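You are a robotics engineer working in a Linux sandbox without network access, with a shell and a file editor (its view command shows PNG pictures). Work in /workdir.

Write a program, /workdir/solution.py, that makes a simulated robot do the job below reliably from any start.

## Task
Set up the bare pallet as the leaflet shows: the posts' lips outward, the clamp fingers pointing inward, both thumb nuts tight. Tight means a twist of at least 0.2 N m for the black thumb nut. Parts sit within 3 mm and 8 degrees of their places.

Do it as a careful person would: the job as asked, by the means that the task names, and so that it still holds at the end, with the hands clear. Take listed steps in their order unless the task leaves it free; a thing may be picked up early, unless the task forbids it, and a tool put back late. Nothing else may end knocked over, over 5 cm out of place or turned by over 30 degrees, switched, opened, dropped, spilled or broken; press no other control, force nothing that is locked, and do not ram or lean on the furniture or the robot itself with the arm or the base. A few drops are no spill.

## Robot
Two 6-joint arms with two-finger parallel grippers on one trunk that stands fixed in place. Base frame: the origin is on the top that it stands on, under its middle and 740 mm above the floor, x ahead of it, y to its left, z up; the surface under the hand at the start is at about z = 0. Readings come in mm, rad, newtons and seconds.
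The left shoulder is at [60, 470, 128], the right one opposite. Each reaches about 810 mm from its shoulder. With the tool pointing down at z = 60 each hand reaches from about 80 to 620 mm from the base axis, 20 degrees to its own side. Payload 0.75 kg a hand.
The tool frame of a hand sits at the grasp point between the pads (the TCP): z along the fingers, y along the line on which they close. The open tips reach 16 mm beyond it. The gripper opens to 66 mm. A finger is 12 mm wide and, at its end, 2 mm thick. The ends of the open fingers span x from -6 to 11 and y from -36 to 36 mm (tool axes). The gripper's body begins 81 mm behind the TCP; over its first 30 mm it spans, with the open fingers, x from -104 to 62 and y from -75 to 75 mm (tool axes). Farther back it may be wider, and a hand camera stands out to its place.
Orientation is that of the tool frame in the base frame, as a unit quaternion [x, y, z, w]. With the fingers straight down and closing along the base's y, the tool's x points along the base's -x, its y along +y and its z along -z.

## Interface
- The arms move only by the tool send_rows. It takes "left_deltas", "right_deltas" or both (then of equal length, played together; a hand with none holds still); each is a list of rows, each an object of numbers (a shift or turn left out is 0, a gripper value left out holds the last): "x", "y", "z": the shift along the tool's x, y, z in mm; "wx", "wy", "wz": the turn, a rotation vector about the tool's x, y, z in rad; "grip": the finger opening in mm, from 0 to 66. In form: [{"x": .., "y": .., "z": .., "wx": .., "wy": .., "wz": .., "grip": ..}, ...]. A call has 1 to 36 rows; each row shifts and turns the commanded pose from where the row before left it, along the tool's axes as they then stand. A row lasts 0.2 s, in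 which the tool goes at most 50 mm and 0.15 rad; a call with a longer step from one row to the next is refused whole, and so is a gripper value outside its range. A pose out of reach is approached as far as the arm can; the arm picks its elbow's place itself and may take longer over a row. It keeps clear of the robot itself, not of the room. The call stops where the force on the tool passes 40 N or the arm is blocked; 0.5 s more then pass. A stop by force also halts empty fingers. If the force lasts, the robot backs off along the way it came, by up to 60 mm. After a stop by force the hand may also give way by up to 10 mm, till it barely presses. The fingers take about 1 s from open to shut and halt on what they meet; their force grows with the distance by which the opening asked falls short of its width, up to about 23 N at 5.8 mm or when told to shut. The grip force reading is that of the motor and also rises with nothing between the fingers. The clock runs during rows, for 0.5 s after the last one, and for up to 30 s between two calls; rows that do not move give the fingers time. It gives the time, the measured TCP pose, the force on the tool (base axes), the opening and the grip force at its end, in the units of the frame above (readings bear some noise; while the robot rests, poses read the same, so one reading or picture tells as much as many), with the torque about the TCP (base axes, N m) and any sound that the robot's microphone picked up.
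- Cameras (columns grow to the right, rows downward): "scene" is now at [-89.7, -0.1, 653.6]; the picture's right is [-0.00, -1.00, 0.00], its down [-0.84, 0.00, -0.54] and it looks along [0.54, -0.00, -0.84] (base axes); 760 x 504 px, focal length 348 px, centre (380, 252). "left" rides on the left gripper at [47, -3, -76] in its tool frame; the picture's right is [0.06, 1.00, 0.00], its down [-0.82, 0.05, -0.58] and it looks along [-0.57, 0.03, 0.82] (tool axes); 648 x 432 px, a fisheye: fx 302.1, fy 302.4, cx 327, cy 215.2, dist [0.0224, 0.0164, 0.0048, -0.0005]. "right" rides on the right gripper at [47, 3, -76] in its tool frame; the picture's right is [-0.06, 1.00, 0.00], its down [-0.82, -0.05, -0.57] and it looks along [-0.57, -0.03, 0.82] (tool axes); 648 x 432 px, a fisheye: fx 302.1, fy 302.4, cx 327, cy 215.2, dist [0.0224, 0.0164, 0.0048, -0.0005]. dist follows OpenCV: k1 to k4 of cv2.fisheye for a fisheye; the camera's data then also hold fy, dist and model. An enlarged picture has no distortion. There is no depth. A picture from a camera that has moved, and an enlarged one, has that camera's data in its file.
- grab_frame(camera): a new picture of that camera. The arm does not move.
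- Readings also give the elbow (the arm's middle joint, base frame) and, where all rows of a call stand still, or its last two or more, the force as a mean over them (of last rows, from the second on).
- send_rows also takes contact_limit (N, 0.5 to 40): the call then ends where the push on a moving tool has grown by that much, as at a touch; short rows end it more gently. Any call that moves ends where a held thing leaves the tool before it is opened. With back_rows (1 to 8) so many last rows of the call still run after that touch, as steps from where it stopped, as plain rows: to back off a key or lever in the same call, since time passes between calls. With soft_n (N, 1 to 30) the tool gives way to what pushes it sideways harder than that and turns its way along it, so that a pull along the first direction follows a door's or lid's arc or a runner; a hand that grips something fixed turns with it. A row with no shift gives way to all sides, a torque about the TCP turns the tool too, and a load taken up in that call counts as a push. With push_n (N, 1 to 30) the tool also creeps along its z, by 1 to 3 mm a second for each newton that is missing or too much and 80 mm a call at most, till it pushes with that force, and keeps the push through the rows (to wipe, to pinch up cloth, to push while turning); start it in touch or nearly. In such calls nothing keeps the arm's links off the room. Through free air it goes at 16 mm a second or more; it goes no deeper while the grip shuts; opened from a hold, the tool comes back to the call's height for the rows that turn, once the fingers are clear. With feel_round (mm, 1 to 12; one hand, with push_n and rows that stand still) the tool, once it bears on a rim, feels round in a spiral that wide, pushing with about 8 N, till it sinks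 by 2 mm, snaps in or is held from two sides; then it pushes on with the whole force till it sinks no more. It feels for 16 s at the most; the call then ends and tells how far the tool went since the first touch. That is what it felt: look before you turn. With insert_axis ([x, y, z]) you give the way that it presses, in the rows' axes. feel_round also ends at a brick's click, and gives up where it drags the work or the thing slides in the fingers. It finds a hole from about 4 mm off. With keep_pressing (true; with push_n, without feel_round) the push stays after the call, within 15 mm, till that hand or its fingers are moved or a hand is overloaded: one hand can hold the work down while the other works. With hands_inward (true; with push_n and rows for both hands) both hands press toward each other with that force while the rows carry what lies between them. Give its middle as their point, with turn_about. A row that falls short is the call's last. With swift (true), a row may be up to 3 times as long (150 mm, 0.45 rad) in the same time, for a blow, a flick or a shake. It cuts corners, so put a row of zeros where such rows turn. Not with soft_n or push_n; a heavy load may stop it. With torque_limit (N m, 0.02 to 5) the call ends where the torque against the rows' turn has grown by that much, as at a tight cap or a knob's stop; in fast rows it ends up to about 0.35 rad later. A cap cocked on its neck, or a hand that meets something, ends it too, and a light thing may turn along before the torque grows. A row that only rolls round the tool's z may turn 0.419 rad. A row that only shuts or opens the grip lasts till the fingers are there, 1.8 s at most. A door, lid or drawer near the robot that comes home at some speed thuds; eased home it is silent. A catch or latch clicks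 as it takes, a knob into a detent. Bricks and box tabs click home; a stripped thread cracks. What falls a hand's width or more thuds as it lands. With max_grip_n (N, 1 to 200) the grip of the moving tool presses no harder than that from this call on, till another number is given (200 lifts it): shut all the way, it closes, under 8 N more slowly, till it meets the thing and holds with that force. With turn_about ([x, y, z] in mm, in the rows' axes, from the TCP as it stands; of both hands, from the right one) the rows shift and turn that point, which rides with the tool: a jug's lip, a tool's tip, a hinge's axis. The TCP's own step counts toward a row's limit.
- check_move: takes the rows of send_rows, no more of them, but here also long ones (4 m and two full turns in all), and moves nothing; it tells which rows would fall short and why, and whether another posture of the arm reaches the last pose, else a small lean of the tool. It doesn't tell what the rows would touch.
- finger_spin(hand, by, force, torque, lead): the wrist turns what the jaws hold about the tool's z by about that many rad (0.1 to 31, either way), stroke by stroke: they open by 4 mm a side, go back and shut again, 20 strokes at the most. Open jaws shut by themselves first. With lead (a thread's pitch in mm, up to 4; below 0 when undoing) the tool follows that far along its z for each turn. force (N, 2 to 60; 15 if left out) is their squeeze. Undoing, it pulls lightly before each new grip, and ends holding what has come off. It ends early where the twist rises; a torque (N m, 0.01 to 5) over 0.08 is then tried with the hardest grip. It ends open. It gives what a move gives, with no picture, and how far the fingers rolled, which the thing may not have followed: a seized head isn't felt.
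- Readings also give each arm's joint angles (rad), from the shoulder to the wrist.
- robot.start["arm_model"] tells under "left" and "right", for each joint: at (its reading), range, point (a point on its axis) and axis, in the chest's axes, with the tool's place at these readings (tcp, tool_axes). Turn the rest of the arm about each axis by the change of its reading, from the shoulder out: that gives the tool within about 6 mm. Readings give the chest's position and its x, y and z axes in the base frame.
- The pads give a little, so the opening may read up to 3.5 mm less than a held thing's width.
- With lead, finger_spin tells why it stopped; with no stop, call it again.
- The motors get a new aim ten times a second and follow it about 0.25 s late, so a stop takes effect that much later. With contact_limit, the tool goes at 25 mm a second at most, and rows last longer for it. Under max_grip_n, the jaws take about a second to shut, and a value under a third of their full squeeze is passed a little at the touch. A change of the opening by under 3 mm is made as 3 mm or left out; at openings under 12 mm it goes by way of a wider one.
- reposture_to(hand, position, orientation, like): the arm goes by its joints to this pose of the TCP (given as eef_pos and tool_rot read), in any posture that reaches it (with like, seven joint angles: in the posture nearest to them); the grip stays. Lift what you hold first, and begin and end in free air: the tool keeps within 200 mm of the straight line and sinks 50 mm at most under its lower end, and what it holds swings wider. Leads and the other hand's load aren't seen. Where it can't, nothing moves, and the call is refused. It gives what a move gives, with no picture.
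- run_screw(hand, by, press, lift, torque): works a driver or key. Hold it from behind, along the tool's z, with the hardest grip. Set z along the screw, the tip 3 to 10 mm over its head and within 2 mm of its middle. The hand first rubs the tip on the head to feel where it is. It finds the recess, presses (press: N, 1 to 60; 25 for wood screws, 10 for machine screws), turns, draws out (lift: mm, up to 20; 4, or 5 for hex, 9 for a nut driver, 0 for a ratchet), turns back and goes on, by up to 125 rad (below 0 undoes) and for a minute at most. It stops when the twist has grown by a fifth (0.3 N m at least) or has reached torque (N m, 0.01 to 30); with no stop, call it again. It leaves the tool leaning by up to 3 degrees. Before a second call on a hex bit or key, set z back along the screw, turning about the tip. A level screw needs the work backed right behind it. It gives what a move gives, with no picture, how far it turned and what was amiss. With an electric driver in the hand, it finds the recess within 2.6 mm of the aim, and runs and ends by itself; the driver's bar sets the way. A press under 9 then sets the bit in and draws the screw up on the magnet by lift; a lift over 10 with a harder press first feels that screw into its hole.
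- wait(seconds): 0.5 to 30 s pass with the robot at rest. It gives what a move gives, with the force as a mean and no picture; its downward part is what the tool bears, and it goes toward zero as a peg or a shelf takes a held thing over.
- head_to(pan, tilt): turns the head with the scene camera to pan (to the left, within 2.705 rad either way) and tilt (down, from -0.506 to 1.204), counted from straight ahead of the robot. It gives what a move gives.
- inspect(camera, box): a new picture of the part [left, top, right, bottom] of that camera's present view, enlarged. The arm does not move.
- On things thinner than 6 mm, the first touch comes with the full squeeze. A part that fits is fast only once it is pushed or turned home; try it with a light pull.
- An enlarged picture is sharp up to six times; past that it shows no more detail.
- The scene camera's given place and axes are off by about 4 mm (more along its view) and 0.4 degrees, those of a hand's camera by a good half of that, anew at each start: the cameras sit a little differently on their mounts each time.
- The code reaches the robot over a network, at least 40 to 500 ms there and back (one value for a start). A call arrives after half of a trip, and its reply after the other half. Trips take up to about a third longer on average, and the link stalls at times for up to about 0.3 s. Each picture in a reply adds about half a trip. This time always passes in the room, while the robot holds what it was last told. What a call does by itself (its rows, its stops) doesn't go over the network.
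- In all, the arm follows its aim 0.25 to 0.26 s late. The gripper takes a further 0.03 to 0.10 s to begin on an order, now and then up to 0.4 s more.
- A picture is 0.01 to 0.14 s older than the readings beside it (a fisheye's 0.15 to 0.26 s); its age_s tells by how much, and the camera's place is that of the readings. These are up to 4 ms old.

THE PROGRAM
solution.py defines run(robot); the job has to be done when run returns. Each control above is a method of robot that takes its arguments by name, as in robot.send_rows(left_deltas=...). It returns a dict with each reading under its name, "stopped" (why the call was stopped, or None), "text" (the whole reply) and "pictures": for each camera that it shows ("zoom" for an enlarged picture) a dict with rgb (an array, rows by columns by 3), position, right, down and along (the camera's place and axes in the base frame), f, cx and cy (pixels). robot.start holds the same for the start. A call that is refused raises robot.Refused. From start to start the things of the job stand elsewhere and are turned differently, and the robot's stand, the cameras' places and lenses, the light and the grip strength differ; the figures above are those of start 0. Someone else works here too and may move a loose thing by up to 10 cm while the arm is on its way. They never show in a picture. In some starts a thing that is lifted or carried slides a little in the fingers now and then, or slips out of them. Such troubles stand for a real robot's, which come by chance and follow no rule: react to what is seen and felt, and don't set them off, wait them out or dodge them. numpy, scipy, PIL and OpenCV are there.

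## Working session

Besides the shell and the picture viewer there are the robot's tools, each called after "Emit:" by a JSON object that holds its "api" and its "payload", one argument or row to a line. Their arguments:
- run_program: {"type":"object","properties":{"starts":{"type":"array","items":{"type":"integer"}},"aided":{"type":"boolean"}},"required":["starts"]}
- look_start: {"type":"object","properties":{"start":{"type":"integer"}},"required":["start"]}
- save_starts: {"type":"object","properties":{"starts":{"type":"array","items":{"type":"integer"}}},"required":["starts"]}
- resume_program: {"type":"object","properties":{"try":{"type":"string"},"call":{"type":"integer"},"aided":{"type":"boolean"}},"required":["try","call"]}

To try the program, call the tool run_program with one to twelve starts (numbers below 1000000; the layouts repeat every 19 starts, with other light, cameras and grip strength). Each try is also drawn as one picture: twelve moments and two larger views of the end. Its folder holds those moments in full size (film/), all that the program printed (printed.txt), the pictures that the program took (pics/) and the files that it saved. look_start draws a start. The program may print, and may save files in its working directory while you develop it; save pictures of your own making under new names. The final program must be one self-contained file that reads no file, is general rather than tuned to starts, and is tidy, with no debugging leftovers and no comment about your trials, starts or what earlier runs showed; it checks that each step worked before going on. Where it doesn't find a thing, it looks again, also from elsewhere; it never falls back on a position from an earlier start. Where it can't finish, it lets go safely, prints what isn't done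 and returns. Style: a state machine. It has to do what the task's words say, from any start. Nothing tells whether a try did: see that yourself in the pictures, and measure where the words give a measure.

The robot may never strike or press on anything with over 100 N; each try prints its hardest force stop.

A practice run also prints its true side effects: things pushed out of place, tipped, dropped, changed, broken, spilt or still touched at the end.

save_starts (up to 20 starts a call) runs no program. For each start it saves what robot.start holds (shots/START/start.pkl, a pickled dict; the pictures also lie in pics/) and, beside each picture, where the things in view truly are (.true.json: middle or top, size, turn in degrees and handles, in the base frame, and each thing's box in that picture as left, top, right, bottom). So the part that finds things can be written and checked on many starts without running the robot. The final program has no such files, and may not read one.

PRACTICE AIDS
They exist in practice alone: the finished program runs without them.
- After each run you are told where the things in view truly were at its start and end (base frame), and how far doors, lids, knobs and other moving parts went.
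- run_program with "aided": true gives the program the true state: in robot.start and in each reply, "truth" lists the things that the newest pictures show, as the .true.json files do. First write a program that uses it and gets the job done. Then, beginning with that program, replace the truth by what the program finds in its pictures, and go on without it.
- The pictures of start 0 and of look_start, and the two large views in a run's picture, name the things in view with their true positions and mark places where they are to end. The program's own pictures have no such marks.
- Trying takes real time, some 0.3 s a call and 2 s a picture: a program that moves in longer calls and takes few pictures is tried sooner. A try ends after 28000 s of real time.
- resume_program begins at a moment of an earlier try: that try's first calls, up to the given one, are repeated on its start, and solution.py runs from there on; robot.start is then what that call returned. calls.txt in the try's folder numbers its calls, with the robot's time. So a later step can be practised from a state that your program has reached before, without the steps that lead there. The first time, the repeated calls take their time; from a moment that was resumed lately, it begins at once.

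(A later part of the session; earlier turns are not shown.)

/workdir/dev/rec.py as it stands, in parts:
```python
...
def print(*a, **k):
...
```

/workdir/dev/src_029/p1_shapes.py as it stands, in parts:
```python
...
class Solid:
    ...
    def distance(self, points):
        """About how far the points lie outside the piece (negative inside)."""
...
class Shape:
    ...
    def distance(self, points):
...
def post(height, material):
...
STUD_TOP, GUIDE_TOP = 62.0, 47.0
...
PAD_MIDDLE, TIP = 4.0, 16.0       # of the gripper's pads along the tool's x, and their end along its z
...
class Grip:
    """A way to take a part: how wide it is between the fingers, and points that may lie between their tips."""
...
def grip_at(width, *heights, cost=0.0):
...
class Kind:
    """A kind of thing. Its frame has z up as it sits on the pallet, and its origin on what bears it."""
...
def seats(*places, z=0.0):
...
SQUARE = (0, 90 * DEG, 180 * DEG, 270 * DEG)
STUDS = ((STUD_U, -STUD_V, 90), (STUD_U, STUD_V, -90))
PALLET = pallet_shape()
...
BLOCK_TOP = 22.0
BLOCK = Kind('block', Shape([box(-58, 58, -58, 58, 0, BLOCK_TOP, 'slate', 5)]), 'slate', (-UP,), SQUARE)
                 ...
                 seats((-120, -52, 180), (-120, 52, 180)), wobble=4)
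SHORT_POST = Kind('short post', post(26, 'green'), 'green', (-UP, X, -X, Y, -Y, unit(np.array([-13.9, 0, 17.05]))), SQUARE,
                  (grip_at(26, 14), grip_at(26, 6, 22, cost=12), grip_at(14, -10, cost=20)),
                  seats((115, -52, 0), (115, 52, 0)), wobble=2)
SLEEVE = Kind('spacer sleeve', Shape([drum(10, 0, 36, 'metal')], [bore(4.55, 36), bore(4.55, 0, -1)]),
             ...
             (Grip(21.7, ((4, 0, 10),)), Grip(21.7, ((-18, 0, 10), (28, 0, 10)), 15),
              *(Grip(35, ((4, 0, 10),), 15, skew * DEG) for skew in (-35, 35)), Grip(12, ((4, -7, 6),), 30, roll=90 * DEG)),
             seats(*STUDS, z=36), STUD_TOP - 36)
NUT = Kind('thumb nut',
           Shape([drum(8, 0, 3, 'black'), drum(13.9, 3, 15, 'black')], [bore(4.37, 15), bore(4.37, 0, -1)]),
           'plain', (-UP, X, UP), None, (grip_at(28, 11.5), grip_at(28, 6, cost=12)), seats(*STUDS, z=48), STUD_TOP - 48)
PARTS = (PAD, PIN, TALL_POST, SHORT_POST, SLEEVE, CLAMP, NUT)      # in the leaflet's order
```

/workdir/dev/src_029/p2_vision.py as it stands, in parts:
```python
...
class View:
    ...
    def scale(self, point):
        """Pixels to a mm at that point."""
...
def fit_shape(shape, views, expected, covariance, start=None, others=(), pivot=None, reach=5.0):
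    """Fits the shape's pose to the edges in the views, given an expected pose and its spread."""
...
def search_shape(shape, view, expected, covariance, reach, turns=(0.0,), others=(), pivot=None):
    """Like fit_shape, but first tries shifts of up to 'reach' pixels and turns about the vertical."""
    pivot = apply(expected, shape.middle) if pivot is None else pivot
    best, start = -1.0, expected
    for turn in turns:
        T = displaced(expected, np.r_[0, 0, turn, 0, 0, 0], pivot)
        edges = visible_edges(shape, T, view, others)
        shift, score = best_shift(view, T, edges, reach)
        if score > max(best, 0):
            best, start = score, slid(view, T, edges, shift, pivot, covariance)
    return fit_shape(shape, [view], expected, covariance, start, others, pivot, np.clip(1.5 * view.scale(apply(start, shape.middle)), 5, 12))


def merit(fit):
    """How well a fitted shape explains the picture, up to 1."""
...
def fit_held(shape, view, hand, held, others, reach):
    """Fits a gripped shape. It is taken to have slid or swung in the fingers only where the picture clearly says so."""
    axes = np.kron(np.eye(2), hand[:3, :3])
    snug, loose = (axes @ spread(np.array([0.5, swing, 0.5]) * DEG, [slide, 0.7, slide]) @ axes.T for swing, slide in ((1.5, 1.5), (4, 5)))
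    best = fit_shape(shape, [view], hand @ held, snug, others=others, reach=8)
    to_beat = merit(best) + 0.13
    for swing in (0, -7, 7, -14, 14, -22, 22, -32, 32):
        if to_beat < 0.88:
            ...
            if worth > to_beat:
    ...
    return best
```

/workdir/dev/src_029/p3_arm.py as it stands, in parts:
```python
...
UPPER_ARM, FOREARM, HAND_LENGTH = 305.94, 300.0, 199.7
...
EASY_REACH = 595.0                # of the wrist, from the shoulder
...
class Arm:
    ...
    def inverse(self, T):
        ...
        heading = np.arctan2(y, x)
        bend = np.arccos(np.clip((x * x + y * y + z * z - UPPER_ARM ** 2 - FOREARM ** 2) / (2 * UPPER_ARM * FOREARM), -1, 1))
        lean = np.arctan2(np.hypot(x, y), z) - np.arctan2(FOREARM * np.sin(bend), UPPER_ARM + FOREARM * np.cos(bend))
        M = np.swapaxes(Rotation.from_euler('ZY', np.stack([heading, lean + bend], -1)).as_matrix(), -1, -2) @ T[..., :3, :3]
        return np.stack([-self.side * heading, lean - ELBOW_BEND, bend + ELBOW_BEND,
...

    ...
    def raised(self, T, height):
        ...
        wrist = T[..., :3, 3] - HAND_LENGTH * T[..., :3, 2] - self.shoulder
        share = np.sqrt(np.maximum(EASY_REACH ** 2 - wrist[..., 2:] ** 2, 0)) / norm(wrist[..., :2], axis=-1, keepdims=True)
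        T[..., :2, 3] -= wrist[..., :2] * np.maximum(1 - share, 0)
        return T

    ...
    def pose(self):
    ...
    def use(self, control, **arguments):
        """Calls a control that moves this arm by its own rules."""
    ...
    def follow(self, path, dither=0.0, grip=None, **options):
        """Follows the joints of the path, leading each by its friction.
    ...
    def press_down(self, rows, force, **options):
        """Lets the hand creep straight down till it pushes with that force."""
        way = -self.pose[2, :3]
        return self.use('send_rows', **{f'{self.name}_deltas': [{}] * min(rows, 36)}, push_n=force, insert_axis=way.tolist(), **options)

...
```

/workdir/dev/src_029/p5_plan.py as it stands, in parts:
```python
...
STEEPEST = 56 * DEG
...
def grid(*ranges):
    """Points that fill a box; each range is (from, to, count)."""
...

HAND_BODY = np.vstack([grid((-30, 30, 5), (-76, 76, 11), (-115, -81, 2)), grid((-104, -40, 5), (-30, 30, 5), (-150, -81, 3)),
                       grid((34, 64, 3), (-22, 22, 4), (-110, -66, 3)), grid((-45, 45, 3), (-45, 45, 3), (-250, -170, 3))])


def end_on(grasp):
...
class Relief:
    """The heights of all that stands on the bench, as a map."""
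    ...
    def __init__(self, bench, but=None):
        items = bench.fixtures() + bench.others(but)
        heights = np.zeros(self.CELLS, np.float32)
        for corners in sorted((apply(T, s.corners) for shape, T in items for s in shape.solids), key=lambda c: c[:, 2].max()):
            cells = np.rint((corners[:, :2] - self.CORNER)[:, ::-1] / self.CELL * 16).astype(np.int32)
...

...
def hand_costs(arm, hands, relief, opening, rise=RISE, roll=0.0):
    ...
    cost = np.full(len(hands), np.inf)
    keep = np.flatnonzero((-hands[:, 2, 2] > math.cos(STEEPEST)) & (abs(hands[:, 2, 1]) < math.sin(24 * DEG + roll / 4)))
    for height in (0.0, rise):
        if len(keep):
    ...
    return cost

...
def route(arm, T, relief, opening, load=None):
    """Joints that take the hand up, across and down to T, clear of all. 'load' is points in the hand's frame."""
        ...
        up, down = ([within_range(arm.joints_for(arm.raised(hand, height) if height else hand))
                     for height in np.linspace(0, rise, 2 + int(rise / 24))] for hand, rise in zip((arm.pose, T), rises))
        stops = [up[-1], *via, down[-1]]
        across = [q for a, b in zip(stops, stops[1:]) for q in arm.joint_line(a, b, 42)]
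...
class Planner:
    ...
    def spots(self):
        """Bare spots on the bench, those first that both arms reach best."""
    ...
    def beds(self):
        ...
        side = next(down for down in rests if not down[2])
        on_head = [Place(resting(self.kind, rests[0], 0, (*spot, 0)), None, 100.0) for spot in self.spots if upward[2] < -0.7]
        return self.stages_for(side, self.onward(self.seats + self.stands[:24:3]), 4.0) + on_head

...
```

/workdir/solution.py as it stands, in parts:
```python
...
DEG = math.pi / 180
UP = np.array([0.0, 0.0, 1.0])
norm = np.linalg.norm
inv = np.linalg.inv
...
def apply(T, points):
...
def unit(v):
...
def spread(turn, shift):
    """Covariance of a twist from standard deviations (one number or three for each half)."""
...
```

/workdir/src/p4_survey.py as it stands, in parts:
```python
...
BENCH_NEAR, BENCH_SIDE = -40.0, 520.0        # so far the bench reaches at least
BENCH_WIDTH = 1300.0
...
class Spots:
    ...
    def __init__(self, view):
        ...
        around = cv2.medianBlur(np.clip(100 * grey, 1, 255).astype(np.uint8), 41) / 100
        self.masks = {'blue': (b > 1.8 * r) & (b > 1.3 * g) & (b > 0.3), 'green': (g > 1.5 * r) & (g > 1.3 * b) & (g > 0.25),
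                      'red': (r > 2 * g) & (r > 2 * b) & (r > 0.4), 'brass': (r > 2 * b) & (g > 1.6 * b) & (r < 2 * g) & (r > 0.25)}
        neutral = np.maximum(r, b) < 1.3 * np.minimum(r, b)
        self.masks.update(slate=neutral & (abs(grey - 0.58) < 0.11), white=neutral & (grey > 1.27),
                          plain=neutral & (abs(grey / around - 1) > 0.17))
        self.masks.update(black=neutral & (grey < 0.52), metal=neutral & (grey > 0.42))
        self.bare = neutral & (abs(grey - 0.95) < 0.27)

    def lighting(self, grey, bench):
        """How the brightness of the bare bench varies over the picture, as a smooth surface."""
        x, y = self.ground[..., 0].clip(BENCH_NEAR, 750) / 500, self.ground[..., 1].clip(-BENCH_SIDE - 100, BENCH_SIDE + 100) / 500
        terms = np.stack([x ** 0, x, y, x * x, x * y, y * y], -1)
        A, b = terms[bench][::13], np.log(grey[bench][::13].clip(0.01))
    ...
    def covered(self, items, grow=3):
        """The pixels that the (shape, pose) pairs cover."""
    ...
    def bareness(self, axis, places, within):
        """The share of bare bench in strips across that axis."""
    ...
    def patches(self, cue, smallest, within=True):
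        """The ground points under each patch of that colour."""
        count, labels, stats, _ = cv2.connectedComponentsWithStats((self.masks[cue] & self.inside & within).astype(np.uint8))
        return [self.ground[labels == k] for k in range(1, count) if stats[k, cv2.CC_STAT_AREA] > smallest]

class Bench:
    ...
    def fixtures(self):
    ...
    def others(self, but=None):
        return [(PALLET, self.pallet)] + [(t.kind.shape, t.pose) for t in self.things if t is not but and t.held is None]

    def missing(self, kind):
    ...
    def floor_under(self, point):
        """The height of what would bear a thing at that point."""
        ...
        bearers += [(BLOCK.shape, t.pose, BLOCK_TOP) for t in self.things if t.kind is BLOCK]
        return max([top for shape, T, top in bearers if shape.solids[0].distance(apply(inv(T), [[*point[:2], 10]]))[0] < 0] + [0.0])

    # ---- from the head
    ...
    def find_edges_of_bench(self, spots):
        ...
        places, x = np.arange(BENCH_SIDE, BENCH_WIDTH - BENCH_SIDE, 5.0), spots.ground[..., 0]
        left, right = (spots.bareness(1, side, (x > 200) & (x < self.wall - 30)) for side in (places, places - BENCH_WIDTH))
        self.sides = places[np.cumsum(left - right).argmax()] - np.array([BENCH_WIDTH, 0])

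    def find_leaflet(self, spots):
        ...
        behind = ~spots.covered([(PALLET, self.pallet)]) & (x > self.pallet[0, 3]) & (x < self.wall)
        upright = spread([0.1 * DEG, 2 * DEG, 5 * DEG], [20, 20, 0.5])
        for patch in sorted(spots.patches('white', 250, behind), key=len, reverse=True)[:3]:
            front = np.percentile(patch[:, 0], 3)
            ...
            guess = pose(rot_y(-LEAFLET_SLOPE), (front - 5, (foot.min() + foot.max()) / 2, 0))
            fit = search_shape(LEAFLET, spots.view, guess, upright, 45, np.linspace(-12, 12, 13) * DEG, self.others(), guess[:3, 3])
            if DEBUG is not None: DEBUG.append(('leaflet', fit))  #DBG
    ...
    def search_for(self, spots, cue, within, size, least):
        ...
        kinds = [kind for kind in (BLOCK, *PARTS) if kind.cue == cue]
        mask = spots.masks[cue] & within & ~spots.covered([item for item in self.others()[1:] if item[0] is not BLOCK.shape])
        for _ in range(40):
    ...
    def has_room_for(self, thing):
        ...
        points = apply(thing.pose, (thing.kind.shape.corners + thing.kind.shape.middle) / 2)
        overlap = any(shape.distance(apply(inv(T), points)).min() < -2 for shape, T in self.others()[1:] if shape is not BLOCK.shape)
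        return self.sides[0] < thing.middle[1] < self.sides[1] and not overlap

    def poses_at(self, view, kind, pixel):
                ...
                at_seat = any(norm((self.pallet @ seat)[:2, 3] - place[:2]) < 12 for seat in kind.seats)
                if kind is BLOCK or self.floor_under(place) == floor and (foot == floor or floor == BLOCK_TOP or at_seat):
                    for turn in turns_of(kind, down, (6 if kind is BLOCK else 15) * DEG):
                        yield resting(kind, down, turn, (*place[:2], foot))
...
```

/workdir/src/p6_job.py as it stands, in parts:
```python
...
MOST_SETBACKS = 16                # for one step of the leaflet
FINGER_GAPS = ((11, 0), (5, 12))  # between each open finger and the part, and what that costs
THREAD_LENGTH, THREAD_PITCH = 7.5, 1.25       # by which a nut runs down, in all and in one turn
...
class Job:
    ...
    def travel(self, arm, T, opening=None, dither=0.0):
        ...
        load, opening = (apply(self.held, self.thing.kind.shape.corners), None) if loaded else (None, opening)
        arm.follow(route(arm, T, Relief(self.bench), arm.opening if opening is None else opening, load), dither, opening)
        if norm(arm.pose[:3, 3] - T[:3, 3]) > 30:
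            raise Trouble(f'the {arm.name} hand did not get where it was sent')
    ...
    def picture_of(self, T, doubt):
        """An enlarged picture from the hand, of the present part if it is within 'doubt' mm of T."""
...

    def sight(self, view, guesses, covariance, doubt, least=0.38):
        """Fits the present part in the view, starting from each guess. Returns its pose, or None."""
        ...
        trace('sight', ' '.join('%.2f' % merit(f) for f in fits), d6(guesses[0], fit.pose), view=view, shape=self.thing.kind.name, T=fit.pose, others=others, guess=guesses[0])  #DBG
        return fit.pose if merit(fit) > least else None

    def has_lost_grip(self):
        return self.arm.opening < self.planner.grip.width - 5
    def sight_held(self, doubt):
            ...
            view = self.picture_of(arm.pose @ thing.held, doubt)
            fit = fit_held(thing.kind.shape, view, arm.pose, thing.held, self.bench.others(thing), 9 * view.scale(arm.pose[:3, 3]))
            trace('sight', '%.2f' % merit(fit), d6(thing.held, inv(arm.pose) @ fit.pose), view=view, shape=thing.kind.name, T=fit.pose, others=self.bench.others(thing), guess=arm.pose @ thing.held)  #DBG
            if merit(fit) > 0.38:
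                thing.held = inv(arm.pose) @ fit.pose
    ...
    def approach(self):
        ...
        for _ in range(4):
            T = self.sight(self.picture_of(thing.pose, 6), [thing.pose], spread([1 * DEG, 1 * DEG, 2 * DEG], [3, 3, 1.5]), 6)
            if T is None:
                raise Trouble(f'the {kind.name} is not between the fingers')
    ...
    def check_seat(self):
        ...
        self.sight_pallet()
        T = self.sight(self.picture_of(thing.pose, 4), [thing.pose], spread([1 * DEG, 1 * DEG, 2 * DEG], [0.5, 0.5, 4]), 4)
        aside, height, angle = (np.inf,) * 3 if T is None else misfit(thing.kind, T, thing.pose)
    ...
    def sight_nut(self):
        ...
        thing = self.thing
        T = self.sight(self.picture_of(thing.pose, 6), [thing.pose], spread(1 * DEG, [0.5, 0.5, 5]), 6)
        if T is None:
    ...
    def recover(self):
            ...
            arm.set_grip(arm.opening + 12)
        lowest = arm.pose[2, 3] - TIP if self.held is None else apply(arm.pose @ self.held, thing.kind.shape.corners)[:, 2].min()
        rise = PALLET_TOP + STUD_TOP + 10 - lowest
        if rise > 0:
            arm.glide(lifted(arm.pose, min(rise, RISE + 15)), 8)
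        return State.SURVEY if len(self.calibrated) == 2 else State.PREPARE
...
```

```bash
cd /workdir; python3 - <<'E'
def sub(f,a,b):
    f='src/'+f; s=open(f).read(); assert s.count(a)==1,(f,a,s.count(a)); open(f,'w').write(s.replace(a,b))
p='p1_shapes.py'
sub(p,"""SHORT_POST = Kind('short post', post(26, 'green'), 'green', (-UP, X, -X, Y, -Y, unit(np.array([-13.9, 0, 17.05]))), SQUARE,
""","""SHORT_POST = Kind('short post', post(26, 'green'), 'green',
                  (-UP, X, -X, Y, -Y, unit(np.array([-13.9, 0, 17.05]))), SQUARE,
""")
sub(p,"""for skew in (-35, 35)), Grip(12, ((4, -7, 6),), 30, roll=90 * DEG)),""","""for skew in (-35, 35)),
              Grip(12, ((4, -7, 6),), 30, roll=90 * DEG)),""")
sub(p,"""grip_at(28, 6, cost=12)), seats(*STUDS, z=48), STUD_TOP - 48)""","""grip_at(28, 6, cost=12)),
           seats(*STUDS, z=48), STUD_TOP - 48)""")
p='p2_vision.py'
sub(p,"""    return fit_shape(shape, [view], expected, covariance, start, others, pivot, np.clip(1.5 * view.scale(apply(start, shape.middle)), 5, 12))""",
"""    reach = np.clip(1.5 * view.scale(apply(start, shape.middle)), 5, 12)
    return fit_shape(shape, [view], expected, covariance, start, others, pivot, reach)""")
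sub(p,"""[slide, 0.7, slide]) @ axes.T for swing""","""[slide, 0.7, slide]) @ axes.T
                   for swing""")
p='p3_arm.py'
sub(p,"""        bend = np.arccos(np.clip((x * x + y * y + z * z - UPPER_ARM ** 2 - FOREARM ** 2) / (2 * UPPER_ARM * FOREARM), -1, 1))""",
"""        cosine = (x * x + y * y + z * z - UPPER_ARM ** 2 - FOREARM ** 2) / (2 * UPPER_ARM * FOREARM)
        bend = np.arccos(np.clip(cosine, -1, 1))""")
sub(p,"""        M = np.swapaxes(Rotation.from_euler('ZY', np.stack([heading, lean + bend], -1)).as_matrix(), -1, -2) @ T[..., :3, :3]""",
"""        forearm = Rotation.from_euler('ZY', np.stack([heading, lean + bend], -1)).as_matrix()
        M = np.swapaxes(forearm, -1, -2) @ T[..., :3, :3]""")
sub(p,"""        share = np.sqrt(np.maximum(EASY_REACH ** 2 - wrist[..., 2:] ** 2, 0)) / norm(wrist[..., :2], axis=-1, keepdims=True)
""","""        reach = np.sqrt(np.maximum(EASY_REACH ** 2 - wrist[..., 2:] ** 2, 0))
        share = reach / norm(wrist[..., :2], axis=-1, keepdims=True)
""")
sub(p,"""        way = -self.pose[2, :3]
        return self.use('send_rows', **{f'{self.name}_deltas': [{}] * min(rows, 36)}, push_n=force, insert_axis=way.tolist(), **options)""",
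"""        way, still = -self.pose[2, :3], {f'{self.name}_deltas': [{}] * min(rows, 36)}
        self.use('send_rows', **still, push_n=force, insert_axis=way.tolist(), **options)""")
p='p4_survey.py'
sub(p,"""        self.masks = {'blue': (b > 1.8 * r) & (b > 1.3 * g) & (b > 0.3), 'green': (g > 1.5 * r) & (g > 1.3 * b) & (g > 0.25),
                      'red': (r > 2 * g) & (r > 2 * b) & (r > 0.4), 'brass': (r > 2 * b) & (g > 1.6 * b) & (r < 2 * g) & (r > 0.25)}
        neutral = np.maximum(r, b) < 1.3 * np.minimum(r, b)
        self.masks.update(slate=neutral & (abs(grey - 0.58) < 0.11), white=neutral & (grey > 1.27),
                          plain=neutral & (abs(grey / around - 1) > 0.17))
        self.masks.update(black=neutral & (grey < 0.52), metal=neutral & (grey > 0.42))
""","""        neutral = np.maximum(r, b) < 1.3 * np.minimum(r, b)
        self.masks = {'blue': (b > 1.8 * r) & (b > 1.3 * g) & (b > 0.3),
                      'green': (g > 1.5 * r) & (g > 1.3 * b) & (g > 0.25),
                      'red': (r > 2 * g) & (r > 2 * b) & (r > 0.4),
                      'brass': (r > 2 * b) & (g > 1.6 * b) & (r < 2 * g) & (r > 0.25),
                      'slate': neutral & (abs(grey - 0.58) < 0.11), 'white': neutral & (grey > 1.27),
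                      'black': neutral & (grey < 0.52), 'metal': neutral & (grey > 0.42),
                      'plain': neutral & (abs(grey / around - 1) > 0.17)}
""")
sub(p,"""        x, y = self.ground[..., 0].clip(BENCH_NEAR, 750) / 500, self.ground[..., 1].clip(-BENCH_SIDE - 100, BENCH_SIDE + 100) / 500
""","""        x = self.ground[..., 0].clip(BENCH_NEAR, 750) / 500
        y = self.ground[..., 1].clip(-BENCH_SIDE - 100, BENCH_SIDE + 100) / 500
""")
sub(p,"""        count, labels, stats, _ = cv2.connectedComponentsWithStats((self.masks[cue] & self.inside & within).astype(np.uint8))
""","""        mask = self.masks[cue] & self.inside & within
        count, labels, stats, _ = cv2.connectedComponentsWithStats(mask.astype(np.uint8))
""")
sub(p,"""        return [(PALLET, self.pallet)] + [(t.kind.shape, t.pose) for t in self.things if t is not but and t.held is None]
""","""        things = [(t.kind.shape, t.pose) for t in self.things if t is not but and t.held is None]
        return [(PALLET, self.pallet)] + things

    def parts(self):
        return [(shape, T) for shape, T in self.others()[1:] if shape is not BLOCK.shape]
""")
sub(p,"""        return max([top for shape, T, top in bearers if shape.solids[0].distance(apply(inv(T), [[*point[:2], 10]]))[0] < 0] + [0.0])
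""","""        low = [[*point[:2], 10]]
        return max([top for shape, T, top in bearers if shape.solids[0].distance(apply(inv(T), low))[0] < 0] + [0.0])
""")
sub(p,"""        left, right = (spots.bareness(1, side, (x > 200) & (x < self.wall - 30)) for side in (places, places - BENCH_WIDTH))
""","""        ahead = (x > 200) & (x < self.wall - 30)
        left, right = (spots.bareness(1, side, ahead) for side in (places, places - BENCH_WIDTH))
""")
sub(p,"""        upright = spread([0.1 * DEG, 2 * DEG, 5 * DEG], [20, 20, 0.5])
""","""        upright, turns = spread([0.1 * DEG, 2 * DEG, 5 * DEG], [20, 20, 0.5]), np.linspace(-12, 12, 13) * DEG
""")
sub(p,"upright, 45, np.linspace(-12, 12, 13) * DEG, self.others()","upright, 45, turns, self.others()")
sub(p,"~spots.covered([item for item in self.others()[1:] if item[0] is not BLOCK.shape])","~spots.covered(self.parts())")
sub(p,"for shape, T in self.others()[1:] if shape is not BLOCK.shape)\n        return self.sides","for shape, T in self.parts())\n        return self.sides")
sub(p,"""                if kind is BLOCK or self.floor_under(place) == floor and (foot == floor or floor == BLOCK_TOP or at_seat):
""","""                borne = self.floor_under(place) == floor and (foot == floor or floor == BLOCK_TOP or at_seat)
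                if kind is BLOCK or borne:
""")
p='p5_plan.py'
sub(p,"""HAND_BODY = np.vstack([grid((-30, 30, 5), (-76, 76, 11), (-115, -81, 2)), grid((-104, -40, 5), (-30, 30, 5), (-150, -81, 3)),
                       grid((34, 64, 3), (-22, 22, 4), (-110, -66, 3)), grid((-45, 45, 3), (-45, 45, 3), (-250, -170, 3))])""",
"""HAND_BODY = np.vstack([grid((-30, 30, 5), (-76, 76, 11), (-115, -81, 2)),
                       grid((-104, -40, 5), (-30, 30, 5), (-150, -81, 3)),
                       grid((34, 64, 3), (-22, 22, 4), (-110, -66, 3)),
                       grid((-45, 45, 3), (-45, 45, 3), (-250, -170, 3))])""")
sub(p,"""        items = bench.fixtures() + bench.others(but)
""","""        pieces = [apply(T, s.corners) for shape, T in bench.fixtures() + bench.others(but) for s in shape.solids]
""")
sub(p,"sorted((apply(T, s.corners) for shape, T in items for s in shape.solids), key=","sorted(pieces, key=")
sub(p,"""    keep = np.flatnonzero((-hands[:, 2, 2] > math.cos(STEEPEST)) & (abs(hands[:, 2, 1]) < math.sin(24 * DEG + roll / 4)))
""","""    level = abs(hands[:, 2, 1]) < math.sin(24 * DEG + roll / 4)
    keep = np.flatnonzero((-hands[:, 2, 2] > math.cos(STEEPEST)) & level)
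""")
sub(p,"""2 + int(rise / 24))] for hand, rise in zip((arm.pose, T), rises))""","""2 + int(rise / 24))]
                    for hand, rise in zip((arm.pose, T), rises))""")
sub(p,"""None, 100.0) for spot in self.spots if upward[2] < -0.7]""","""None, 100.0)
                   for spot in self.spots if upward[2] < -0.7]""")
p='p6_job.py'
sub(p,"""        arm.follow(route(arm, T, Relief(self.bench), arm.opening if opening is None else opening, load), dither, opening)
""","""        path = route(arm, T, Relief(self.bench), arm.opening if opening is None else opening, load)
        arm.follow(path, dither, opening)
""")
sub(p,"""            fit = fit_held(thing.kind.shape, view, arm.pose, thing.held, self.bench.others(thing), 9 * view.scale(arm.pose[:3, 3]))
""","""            reach = 9 * view.scale(arm.pose[:3, 3])
            fit = fit_held(thing.kind.shape, view, arm.pose, thing.held, self.bench.others(thing), reach)
""")
sub(p,"""            T = self.sight(self.picture_of(thing.pose, 6), [thing.pose], spread([1 * DEG, 1 * DEG, 2 * DEG], [3, 3, 1.5]), 6)
""","""            T = self.sight_near(spread([1 * DEG, 1 * DEG, 2 * DEG], [3, 3, 1.5]), 6)
""")
sub(p,"""self.sight(self.picture_of(thing.pose, 4), [thing.pose], spread([1 * DEG, 1 * DEG, 2 * DEG], [0.5, 0.5, 4]), 4)""","""self.sight_near(spread([1 * DEG, 1 * DEG, 2 * DEG], [0.5, 0.5, 4]), 4)""")
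sub(p,"""self.sight(self.picture_of(thing.pose, 6), [thing.pose], spread(1 * DEG, [0.5, 0.5, 5]), 6)""","""self.sight_near(spread(1 * DEG, [0.5, 0.5, 5]), 6)""")
sub(p,"""    def has_lost_grip(self):""","""    def sight_near(self, covariance, doubt):
        \"\"\"Takes a picture of the present part where it is thought to be. Returns its pose, or None.\"\"\"
        return self.sight(self.picture_of(self.thing.pose, doubt), [self.thing.pose], covariance, doubt)

    def has_lost_grip(self):""")
sub(p,"""        lowest = arm.pose[2, 3] - TIP if self.held is None else apply(arm.pose @ self.held, thing.kind.shape.corners)[:, 2].min()
""","""        lowest = arm.pose[2, 3] - TIP
        if self.held is not None:
            lowest = apply(arm.pose @ self.held, thing.kind.shape.corners)[:, 2].min()
""")
sub(p,"def sight(self, view, guesses, covariance, doubt, least=0.38):","def sight(self, view, guesses, covariance, doubt):")
sub(p,"merit(fit) > least else None","merit(fit) > LEAST_MERIT else None")
sub(p,"if merit(fit) > 0.38:","if merit(fit) > LEAST_MERIT:")
sub(p,"FINGER_GAPS = ","LEAST_MERIT = 0.38                # of a part's fit in a close picture\nFINGER_GAPS = ")
E
dev/fin.sh;  awk 'length>120{print FNR": "$0}' solution.py
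python3 - <<'E'
# unused names / undefined names check
import ast,builtins,collections
src=open('/workdir/solution.py').read(); t=ast.parse(src)
loads=collections.Counter(); attrs=collections.Counter()
for n in ast.walk(t):
    if isinstance(n,ast.Name) and isinstance(n.ctx,ast.Load): loads[n.id]+=1
    if isinstance(n,ast.Attribute) and isinstance(n.ctx,ast.Load): attrs[n.attr]+=1
defined=set(dir(builtins))
for n in t.body:
    names=[]
    if isinstance(n,(ast.FunctionDef,ast.ClassDef)): names=[n.name]
    elif isinstance(n,ast.Assign): names=[x.id for tt in n.targets for x in ast.walk(tt) if isinstance(x,ast.Name)]
    elif isinstance(n,(ast.Import,ast.ImportFrom)): names=[a.asname or a.name for a in n.names]
    defined|=set(names)
    for x in names:
        if not loads[x]: print('unused global',x)
    if isinstance(n,ast.ClassDef):
        for m in n.body:
            if isinstance(m,ast.FunctionDef) and not attrs[m.name] and not m.name.startswith('__'): print('unused method',n.name,m.name)
for f in ast.walk(t):
    if isinstance(f,ast.FunctionDef):
        st={x.id for x in ast.walk(f) if isinstance(x,ast.Name) and isinstance(x.ctx,ast.Store)}|{a.arg for g in ast.walk(f) if isinstance(g,(ast.FunctionDef,ast.Lambda)) for a in g.args.args+g.args.kwonlyargs+([g.args.vararg] if g.args.vararg else [])+([g.args.kwarg] if g.args.kwarg else [])}|{g.name for g in ast.walk(f) if isinstance(g,(ast.FunctionDef,ast.ExceptHandler))}
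        ld={x.id for x in ast.walk(f) if isinstance(x,ast.Name) and isinstance(x.ctx,ast.Load)}
        u=st-ld-{'_','self',f.name,None}
        if u: print('unused local',f.name,u)
        m=ld-st-defined
        if m: print('undefined',f.name,m)
        sh=(st-{f.name})&(defined-set(dir(builtins)))
        if sh: print('shadows',f.name,sh)
for n in ast.walk(t):
    if isinstance(n,ast.Attribute) and isinstance(n.ctx,ast.Store) and not attrs[n.attr]: print('unused attr',n.attr)
E
```

```text
  2146  12926 105385 solution.py
61590a812b6312cc8ae60d4afd42808d  solution.py
unused method Planner beds
unused method Job prepare
unused method Job plan
unused method Job shove
unused method Job approach
unused method Job carry
unused method Job set_down
unused method Job align
unused method Job insert
unused method Job release
unused method Job reach_nut
unused method Job run_down
unused method Job tighten
unused method Job verify
unused method Job recover
unused method Job give_up
unused global run
undefined section {'side', 'opening'}
```

```bash
cd /workdir/dev; (timeout 75 python3 k8.py 0 > k8_0b.txt 2>&1 & timeout 75 python3 k8.py 1 > k8_1b.txt 2>&1; wait); cat k8_0b.txt k8_1b.txt | cut -c1-160; grep -n -i 'debug\|trace\|HALT\|open(' ../solution.py
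```

```text
19 0 True 19.2s 799 [-635.  665.] ['0.99'] missing [] []
21 2 True 16.3s 743 [-730.  570.] ['0.96'] missing [] []
23 4 True 15.3s 800 [-625.  675.] ['0.94'] missing [] []
25 6 True 17.3s 756 [-680.  620.] ['0.97'] missing [] []
20 1 True 13.5s 795 [-640.  660.] ['0.94'] missing [] []
22 3 True 14.8s 701 [-635.  665.] ['1.00'] missing [] []
24 5 True 14.6s 794 [-635.  665.] ['0.96'] missing [] []
26 7 True 16.3s 746 [-575.  725.] ['0.93'] missing [] []
843:            turn, shift = (math.sqrt(np.trace(part)) for part in (expected[:3, :3], expected[3:, 3:]))
```

Emit:
{"api": "run_program", "payload": {
  "starts": [101,102,103,104,105,106],
  "aided": false
}}

```text
start 101: the program ran to its end; ended at 2515 s after 1385 calls; force stops 0; side effects: none; picture: runs/030_start101/film.png
truly, at the start (base frame, mm): tall corner post middle [510.0, 267.0, 37.0], turned -122.0 degrees; tall corner post middle [495.0, 121.0, 37.0], turned -61.0 degrees; short corner post middle [508.0, 342.0, 13.0], turned 115.0 degrees; short corner post middle [194.0, 32.0, 28.0], turned 62.0 degrees; rest pad middle [121.0, 85.0, 21.0], turned -111.0 degrees; locating pin middle [289.0, 302.0, 38.0], turned -90.0 degrees; rest pad middle [95.0, 205.0, 21.0], turned -69.0 degrees; locating pin middle [290.0, 240.0, 38.0], turned -90.0 degrees; spacer sleeve middle [229.0, -369.0, 18.0], turned 72.0 degrees; clamp finger middle [135.0, -25.0, 6.0], turned 163.0 degrees; spacer sleeve middle [66.0, -58.0, 18.0], turned 56.0 degrees; clamp finger middle [439.0, -271.0, 6.0], turned 78.0 degrees; black thumb nut middle [122.0, -201.0, 8.0], turned -167.0 degrees; black thumb nut middle [217.0, -433.0, 8.0], turned -47.0 degrees; bare pallet middle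 [340.0, -40.0, 47.0], turned -90.0 degrees; post block middle [395.0, 282.0, 11.0], turned -86.0 degrees
truly, at the end (base frame, mm): tall corner post middle [288.0, 120.0, 53.0], turned -90.0 degrees; tall corner post middle [392.0, 120.0, 53.0], turned -89.0 degrees; short corner post middle [392.0, -115.0, 44.0], turned 90.0 degrees; short corner post middle [288.0, -115.0, 44.0], turned 90.0 degrees; rest pad middle [340.0, -65.0, 37.0], turned -145.0 degrees; locating pin middle [282.0, 60.0, 48.0], turned -108.0 degrees; rest pad middle [340.0, 55.0, 37.0], turned -39.0 degrees; locating pin middle [398.0, -60.0, 48.0], turned -119.0 degrees; spacer sleeve middle [400.0, -5.0, 50.0], turned 18.0 degrees; clamp finger middle [287.0, -6.0, 74.0], turned 90.0 degrees; spacer sleeve middle [280.0, -5.0, 50.0], turned 145.0 degrees; clamp finger middle [392.0, -5.0, 74.0], turned -89.0 degrees; black thumb nut middle [280.0, -5.0, 95.0], turned 162.0 degrees; black thumb nut middle [217.0, -433.0, 8.0], turned -47.0 degrees; post block middle [395.0, 282.0, 11.0], turned -86.0 degrees; pin block middle [259.0, 271.0, 11.0], turned -89.0 degrees
prepare: the right arm could not be calibrated
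prepare: the right arm could not be calibrated
prepare: the right arm could not be calibrated
prepare: the right arm could not be calibrated
rest pad fitted
carry: the pallet does not show where it should be
carry: the pallet does not show where it should be
grip: stopped in row 7 (right hand): the held thing left the tool; the commanded pose is now the measured one
carry: the pallet does not show where it should be
carry: the pallet does not show where it should be
rest pad fitted
locating pin fitted
locating pin fitted
tall post fitted
tall post fitted
carry: the pallet does not show where it should be
carry: the pallet does not show where it should be
carry: the pallet does not show where it should be
carry: the pallet does not show where it should be
carry: the pallet does not show where it should be
carry: the pallet does not show where it should be
carry: the pallet does not show where it should be
carry: the pallet does not show where it should be
short post fitted
short post fitted
spacer sleeve fitted
carry: the pallet does not show where it should be
carry: the pallet does not show where it should be
spacer sleeve fitted
carry: the pallet does not show where it should be
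carry: the pallet does not show where it should be
release: the clamp finger does not sit in its seat
clamp finger fitted
clamp finger fitted
thumb nut fitted
run_down: the pallet does not show where it should be
run_down: the pallet does not show where it should be
run_down: the pallet does not show where it should be
run_down: the pallet does not show where it should be
run_down: the pallet does not show where it should be
run_down: the pallet does not show where it should be
run_down: the pallet does not show where it should be
run_down: the pallet does not show where it should be
run_down: the pallet does not show where it should be
run_down: the pallet does not show where it should be
run_down: the pallet does not show where it should be
run_down: the pallet does not show where it should be
run_down: the pallet does not show where it should be
run_down: the pallet does not show where it should be
run_down: the pallet does not show where it should be
run_down: the pallet does not show where it should be
run_down: the pallet does not show where it should be
Not done: thumb nut

start 102: the program ran to its end; ended at 1316 s after 718 calls; force stops 0; side effects: none; picture: runs/030_start102/film.png
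truly, at the start (base frame, mm): tall corner post middle [478.0, 202.0, 37.0], turned 160.0 degrees; tall corner post middle [220.0, 107.0, 37.0], turned 180.0 degrees; short corner post middle [258.0, 447.0, 28.0], turned 136.0 degrees; short corner post middle [498.0, 272.0, 28.0], turned -46.0 degrees; rest pad middle [244.0, 505.0, 21.0], turned 13.0 degrees; locating pin middle [281.0, 369.0, 38.0], turned -89.0 degrees; rest pad middle [179.0, 218.0, 21.0], turned -60.0 degrees; locating pin middle [282.0, 307.0, 38.0], turned -89.0 degrees; spacer sleeve middle [126.0, -100.0, 18.0], turned 107.0 degrees; clamp finger middle [341.0, -178.0, 6.0], turned 4.0 degrees; spacer sleeve middle [156.0, -189.0, 18.0], turned 132.0 degrees; clamp finger middle [220.0, -238.0, 6.0], turned -6.0 degrees; black thumb nut middle [449.0, -216.0, 8.0], turned 73.0 degrees; black thumb nut middle [478.0, -22.0, 8.0], turned -33.0 degrees; bare pallet middle [340.0, 60.0, 47.0], turned -90.0 degrees; post block middle [405.0, 355.0, 11.0], turned -90.0 degrees
truly, at the end (base frame, mm): tall corner post middle [288.0, 220.0, 53.0], turned -90.0 degrees; tall corner post middle [392.0, 220.0, 53.0], turned -90.0 degrees; short corner post middle [392.0, -15.0, 44.0], turned 90.0 degrees; short corner post middle [288.0, -15.0, 44.0], turned 90.0 degrees; rest pad middle [340.0, 35.0, 37.0], turned 25.0 degrees; locating pin middle [398.0, 40.0, 48.0], turned -39.0 degrees; rest pad middle [340.0, 155.0, 37.0], turned -46.0 degrees; locating pin middle [282.0, 160.0, 48.0], turned -105.0 degrees; spacer sleeve middle [400.0, 95.0, 50.0], turned 167.0 degrees; clamp finger middle [393.0, 94.0, 74.0], turned -90.0 degrees; clamp finger middle [287.0, 95.0, 74.0], turned 90.0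 degrees; black thumb nut middle [280.0, 95.0, 87.0], turned 38.0 degrees; black thumb nut middle [400.0, 95.0, 87.0], turned -85.0 degrees; post block middle [405.0, 355.0, 11.0], turned -90.0 degrees; pin block middle [250.0, 337.0, 11.0], turned -89.0 degrees; bare pallet middle [340.0, 60.0, 47.0], turned -90.0 degrees
rest pad fitted
rest pad fitted
locating pin fitted
locating pin fitted
tall post fitted
tall post fitted
short post fitted
short post fitted
spacer sleeve fitted
spacer sleeve fitted
clamp finger fitted
clamp finger fitted
thumb nut fitted
thumb nut tightened to 0.43 N m
thumb nut fitted
thumb nut tightened to 0.31 N m
The pallet is set up.

start 103: the program ran to its end; ended at 1717 s after 862 calls; force stops 0; side effects: none; picture: runs/030_start103/film.png
truly, at the start (base frame, mm): tall corner post middle [438.0, 466.0, 37.0], turned -172.0 degrees; tall corner post middle [561.0, 372.0, 37.0], turned 135.0 degrees; short corner post middle [169.0, 64.0, 28.0], turned 153.0 degrees; short corner post middle [252.0, 79.0, 28.0], turned -79.0 degrees; rest pad middle [180.0, 172.0, 21.0], turned -140.0 degrees; locating pin middle [341.0, 377.0, 38.0], turned -86.0 degrees; rest pad middle [187.0, -5.0, 21.0], turned 143.0 degrees; locating pin middle [345.0, 316.0, 38.0], turned -86.0 degrees; spacer sleeve middle [134.0, -122.0, 18.0], turned 138.0 degrees; clamp finger middle [535.0, -136.0, 6.0], turned 89.0 degrees; spacer sleeve middle [421.0, -337.0, 18.0], turned 84.0 degrees; clamp finger middle [598.0, -348.0, 6.0], turned -118.0 degrees; black thumb nut middle [297.0, -414.0, 8.0], turned 115.0 degrees; black thumb nut middle [518.0, -257.0, 8.0], turned -117.0 degrees; bare pallet middle [390.0, 10.0, 47.0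], turned -90.0 degrees; post block middle [455.0, 305.0, 11.0], turned -90.0 degrees
truly, at the end (base frame, mm): tall corner post middle [338.0, 170.0, 53.0], turned -90.0 degrees; tall corner post middle [442.0, 170.0, 53.0], turned -90.0 degrees; short corner post middle [338.0, -64.0, 44.0], turned 90.0 degrees; short corner post middle [442.0, -65.0, 44.0], turned 90.0 degrees; rest pad middle [390.0, -15.0, 37.0], turned -111.0 degrees; locating pin middle [332.0, 110.0, 48.0], turned -109.0 degrees; rest pad middle [390.0, 105.0, 37.0], turned 171.0 degrees; locating pin middle [448.0, -10.0, 48.0], turned 74.0 degrees; spacer sleeve middle [330.0, 45.0, 50.0], turned -175.0 degrees; clamp finger middle [338.0, 46.0, 74.0], turned 90.0 degrees; spacer sleeve middle [451.0, 46.0, 50.0], turned -54.0 degrees; clamp finger middle [443.0, 45.0, 74.0], turned -90.0 degrees; black thumb nut middle [450.0, 45.0, 87.0], turned -82.0 degrees; black thumb nut middle [330.0, 45.0, 87.0], turned -103.0 degrees; pin block middle [312.0, 345.0, 11.0], turned -86.0 degrees; post block middle [455.0, 305.0, 11.0], turned -90.0 degrees
rest pad fitted
rest pad fitted
locating pin fitted
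locating pin fitted
tall post fitted
tall post fitted
short post fitted
short post fitted
spacer sleeve fitted
spacer sleeve fitted
clamp finger fitted
clamp finger fitted
thumb nut fitted
run_down: the hand does not come to rest at the thumb nut
thumb nut tightened to 0.38 N m
thumb nut fitted
run_down: the hand does not come to rest at the thumb nut
thumb nut tightened to 0.39 N m
The pallet is set up.

start 104: the program ran to its end; ended at 1412 s after 772 calls; force stops 0; side effects: none; picture: runs/030_start104/film.png
truly, at the start (base frame, mm): tall corner post middle [538.0, 157.0, 37.0], turned 162.0 degrees; tall corner post middle [257.0, 64.0, 37.0], turned -148.0 degrees; short corner post middle [359.0, 403.0, 28.0], turned 40.0 degrees; short corner post middle [537.0, 39.0, 28.0], turned -117.0 degrees; rest pad middle [267.0, 133.0, 21.0], turned 159.0 degrees; locating pin middle [244.0, 334.0, 38.0], turned -88.0 degrees; rest pad middle [333.0, 325.0, 21.0], turned 90.0 degrees; locating pin middle [246.0, 272.0, 38.0], turned -88.0 degrees; spacer sleeve middle [220.0, -158.0, 18.0], turned -93.0 degrees; clamp finger middle [622.0, -377.0, 6.0], turned 105.0 degrees; spacer sleeve middle [270.0, -264.0, 18.0], turned 61.0 degrees; clamp finger middle [225.0, -89.0, 6.0], turned -128.0 degrees; black thumb nut middle [400.0, -280.0, 8.0], turned 69.0 degrees; black thumb nut middle [207.0, -344.0, 8.0], turned -115.0 degrees; bare pallet middle [390.0, 10.0, 47.0], turned -90.0 degrees; pin block middle [214.0, 302.0, 11.0], turned -88.0 degrees
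truly, at the end (base frame, mm): tall corner post middle [442.0, 170.0, 53.0], turned -90.0 degrees; tall corner post middle [338.0, 170.0, 53.0], turned -90.0 degrees; short corner post middle [338.0, -64.0, 44.0], turned 90.0 degrees; short corner post middle [443.0, -64.0, 44.0], turned 90.0 degrees; rest pad middle [390.0, -15.0, 37.0], turned 98.0 degrees; locating pin middle [448.0, -9.0, 48.0], turned 66.0 degrees; rest pad middle [390.0, 105.0, 37.0], turned 63.0 degrees; locating pin middle [332.0, 110.0, 48.0], turned -106.0 degrees; spacer sleeve middle [330.0, 46.0, 50.0], turned -162.0 degrees; clamp finger middle [443.0, 45.0, 74.0], turned -90.0 degrees; spacer sleeve middle [451.0, 46.0, 50.0], turned -77.0 degrees; clamp finger middle [337.0, 45.0, 74.0], turned 90.0 degrees; black thumb nut middle [330.0, 46.0, 87.0], turned 57.0 degrees; black thumb nut middle [450.0, 46.0, 87.0], turned 134.0 degrees; post block middle [455.0, 305.0, 11.0], turned -90.0 degrees; pin block middle [214.0, 302.0, 11.0], turned -88.0 degrees
rest pad fitted
rest pad fitted
locating pin fitted
locating pin fitted
tall post fitted
tall post fitted
short post fitted
short post fitted
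insert: the spacer sleeve does not go home
spacer sleeve fitted
spacer sleeve fitted
clamp finger fitted
clamp finger fitted
thumb nut fitted
thumb nut tightened to 0.34 N m
thumb nut fitted
thumb nut tightened to 0.29 N m
The pallet is set up.

start 105: the program ran to its end; ended at 1449 s after 692 calls; force stops 0; side effects: none; picture: runs/030_start105/film.png
truly, at the start (base frame, mm): tall corner post middle [689.0, 291.0, 37.0], turned 113.0 degrees; tall corner post middle [426.0, 443.0, 37.0], turned 65.0 degrees; short corner post middle [155.0, 360.0, 28.0], turned 42.0 degrees; short corner post middle [525.0, 10.0, 28.0], turned -40.0 degrees; rest pad middle [212.0, -25.0, 21.0], turned -77.0 degrees; locating pin middle [332.0, 328.0, 38.0], turned -79.0 degrees; rest pad middle [250.0, 112.0, 21.0], turned 45.0 degrees; locating pin middle [343.0, 267.0, 38.0], turned -79.0 degrees; spacer sleeve middle [407.0, -217.0, 18.0], turned 157.0 degrees; clamp finger middle [535.0, -286.0, 6.0], turned 115.0 degrees; spacer sleeve middle [422.0, -308.0, 18.0], turned 52.0 degrees; clamp finger middle [134.0, -335.0, 6.0], turned 14.0 degrees; black thumb nut middle [529.0, -195.0, 8.0], turned 151.0 degrees; black thumb nut middle [206.0, -81.0, 8.0], turned 138.0 degrees; bare pallet middle [390.0, 10.0, 47.0], turned -90.0 degrees; pin block middle [307.0, 292.0, 11.0], turned -79.0 degrees
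truly, at the end (base frame, mm): tall corner post middle [442.0, 170.0, 53.0], turned -90.0 degrees; tall corner post middle [338.0, 171.0, 53.0], turned -90.0 degrees; short corner post middle [442.0, -64.0, 44.0], turned 90.0 degrees; short corner post middle [338.0, -64.0, 44.0], turned 90.0 degrees; rest pad middle [390.0, -14.0, 37.0], turned -92.0 degrees; locating pin middle [448.0, -10.0, 48.0], turned -95.0 degrees; rest pad middle [390.0, 105.0, 37.0], turned 56.0 degrees; locating pin middle [332.0, 110.0, 48.0], turned -40.0 degrees; spacer sleeve middle [330.0, 46.0, 50.0], turned 159.0 degrees; clamp finger middle [337.0, 46.0, 74.0], turned 90.0 degrees; spacer sleeve middle [450.0, 46.0, 50.0], turned -65.0 degrees; clamp finger middle [443.0, 44.0, 74.0], turned -90.0 degrees; black thumb nut middle [450.0, 45.0, 87.0], turned 136.0 degrees; black thumb nut middle [330.0, 45.0, 87.0], turned 146.0 degrees; pin block middle [303.0, 293.0, 11.0], turned -78.0 degrees; post block middle [455.0, 305.0, 11.0], turned -90.0 degrees
rest pad fitted
rest pad fitted
grip: the locating pin is not in the fingers
locating pin fitted
locating pin fitted
tall post fitted
tall post fitted
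short post fitted
short post fitted
spacer sleeve fitted
spacer sleeve fitted
clamp finger fitted
clamp finger fitted
thumb nut fitted
thumb nut tightened to 0.46 N m
thumb nut fitted
thumb nut tightened to 0.43 N m
The pallet is set up.

start 106: the program ran to its end; ended at 1493 s after 737 calls; force stops 0; side effects: none; picture: runs/030_start106/film.png
truly, at the start (base frame, mm): tall corner post middle [421.0, 113.0, 37.0], turned 29.0 degrees; tall corner post middle [492.0, 213.0, 37.0], turned -130.0 degrees; short corner post middle [2.0, 184.0, 28.0], turned -155.0 degrees; short corner post middle [327.0, 308.0, 28.0], turned -8.0 degrees; rest pad middle [119.0, 122.0, 21.0], turned 55.0 degrees; locating pin middle [251.0, 277.0, 38.0], turned -96.0 degrees; rest pad middle [153.0, -93.0, 21.0], turned 148.0 degrees; locating pin middle [244.0, 215.0, 38.0], turned -96.0 degrees; spacer sleeve middle [192.0, -401.0, 18.0], turned -83.0 degrees; clamp finger middle [71.0, -177.0, 6.0], turned -106.0 degrees; spacer sleeve middle [230.0, -469.0, 18.0], turned -145.0 degrees; clamp finger middle [528.0, -388.0, 6.0], turned 104.0 degrees; black thumb nut middle [444.0, -190.0, 8.0], turned 80.0 degrees; black thumb nut middle [470.0, -462.0, 8.0], turned 97.0 degrees; bare pallet middle [290.0, -90.0, 47.0], turned -90.0 degrees; post block middle [355.0, 205.0, 11.0], turned -90.0 degrees
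truly, at the end (base frame, mm): tall corner post middle [238.0, 71.0, 53.0], turned -91.0 degrees; tall corner post middle [342.0, 71.0, 53.0], turned -91.0 degrees; short corner post middle [237.0, -163.0, 44.0], turned 90.0 degrees; short corner post middle [341.0, -165.0, 44.0], turned 90.0 degrees; rest pad middle [289.0, 6.0, 37.0], turned 69.0 degrees; locating pin middle [232.0, 11.0, 48.0], turned -129.0 degrees; rest pad middle [289.0, -114.0, 37.0], turned 131.0 degrees; locating pin middle [347.0, -109.0, 48.0], turned -17.0 degrees; spacer sleeve middle [350.0, -54.0, 50.0], turned -137.0 degrees; clamp finger middle [342.0, -53.0, 74.0], turned -91.0 degrees; spacer sleeve middle [229.0, -54.0, 50.0], turned -52.0 degrees; clamp finger middle [237.0, -53.0, 74.0], turned 90.0 degrees; black thumb nut middle [229.0, -54.0, 87.0], turned -22.0 degrees; black thumb nut middle [349.0, -54.0, 87.0], turned 89.0 degrees; pin block middle [216.0, 249.0, 11.0], turned -96.0 degrees; post block middle [355.0, 205.0, 11.0], turned -90.0 degrees
rest pad fitted
rest pad fitted
locating pin fitted
locating pin fitted
tall post fitted
tall post fitted
short post fitted
short post fitted
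approach: the spacer sleeve is not where it was seen
spacer sleeve fitted
approach: the hand does not come to rest at the part
recover: reposture_to was refused: it found no way there; nothing moved
recover: reposture_to was refused: it found no way there; nothing moved
recover: reposture_to was refused: it found no way there; nothing moved
recover: reposture_to was refused: it found no way there; nothing moved
recover: reposture_to was refused: it found no way there; nothing moved
recover: reposture_to was refused: it found no way there; nothing moved
recover: reposture_to was refused: it found no way there; nothing moved
recover: reposture_to was refused: it found no way there; nothing moved
recover: reposture_to was refused: it found no way there; nothing moved
spacer sleeve fitted
carry: stopped in row 5 (right hand): the held thing left the tool; the commanded pose is now the measured one
clamp finger fitted
clamp finger fitted
thumb nut fitted
thumb nut tightened to 0.46 N m
release: the thumb nut does not sit in its seat
thumb nut fitted
thumb nut tightened to 0.42 N m
The pallet is set up.
```

```bash
cd /workdir; md5sum solution.py; cp solution.py dev/final_030.py; ls runs/030_start101 | head; ls runs/030_start101/pics | wc -l; sed -n 1,75p runs/030_start101/calls.txt | cut -c1-150
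```

```text
61590a812b6312cc8ae60d4afd42808d  solution.py
calls.txt
film
film.png
pics
printed.txt
solution.py
1566
1 2.8 s send_rows
2 6.3 s send_rows
3 7.5 s head_to
4 8.6 s wait
5 8.7 s inspect
6 8.9 s inspect
7 9.1 s inspect
8 9.3 s inspect
9 9.5 s inspect
10 9.7 s inspect
11 28.0 s inspect
12 33.4 s send_rows
13 33.5 s grab_frame
14 38.5 s send_rows
15 38.6 s grab_frame
16 45.6 s send_rows
17 45.7 s grab_frame
18 50.4 s send_rows
19 50.5 s grab_frame
20 55.5 s send_rows
21 55.6 s inspect
22 60.3 s send_rows
23 60.5 s inspect
24 60.7 s grab_frame
25 65.5 s send_rows
26 65.6 s inspect
27 65.8 s grab_frame
28 72.8 s send_rows
29 72.9 s inspect
30 73.1 s grab_frame
31 77.8 s send_rows
32 78.0 s inspect
33 78.2 s grab_frame
34 79.1 s reposture_to
35 83.4 s send_rows
36 83.5 s inspect
37 83.6 s inspect
38 83.8 s inspect
39 84.0 s inspect
40 84.2 s inspect
41 84.4 s inspect
42 85.7 s inspect
43 90.4 s send_rows
44 90.5 s inspect
45 90.8 s grab_frame
46 95.3 s send_rows
47 95.4 s inspect
48 95.6 s grab_frame
49 102.6 s send_rows
50 102.7 s inspect
51 102.9 s grab_frame
52 107.6 s send_rows
53 107.7 s inspect
54 108.0 s grab_frame
55 108.9 s reposture_to
56 113.1 s send_rows
57 113.2 s inspect
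58 113.4 s inspect
59 113.6 s inspect
60 113.8 s inspect
61 114.0 s inspect
62 114.1 s inspect
63 115.6 s inspect
64 120.3 s send_rows
65 120.5 s inspect
66 120.7 s grab_frame
67 125.2 s send_rows
68 125.3 s inspect
69 125.5 s grab_frame
70 132.5 s send_rows
71 132.6 s inspect
72 132.8 s grab_frame
73 137.5 s send_rows
74 137.7 s inspect
75 137.9 s grab_frame
```

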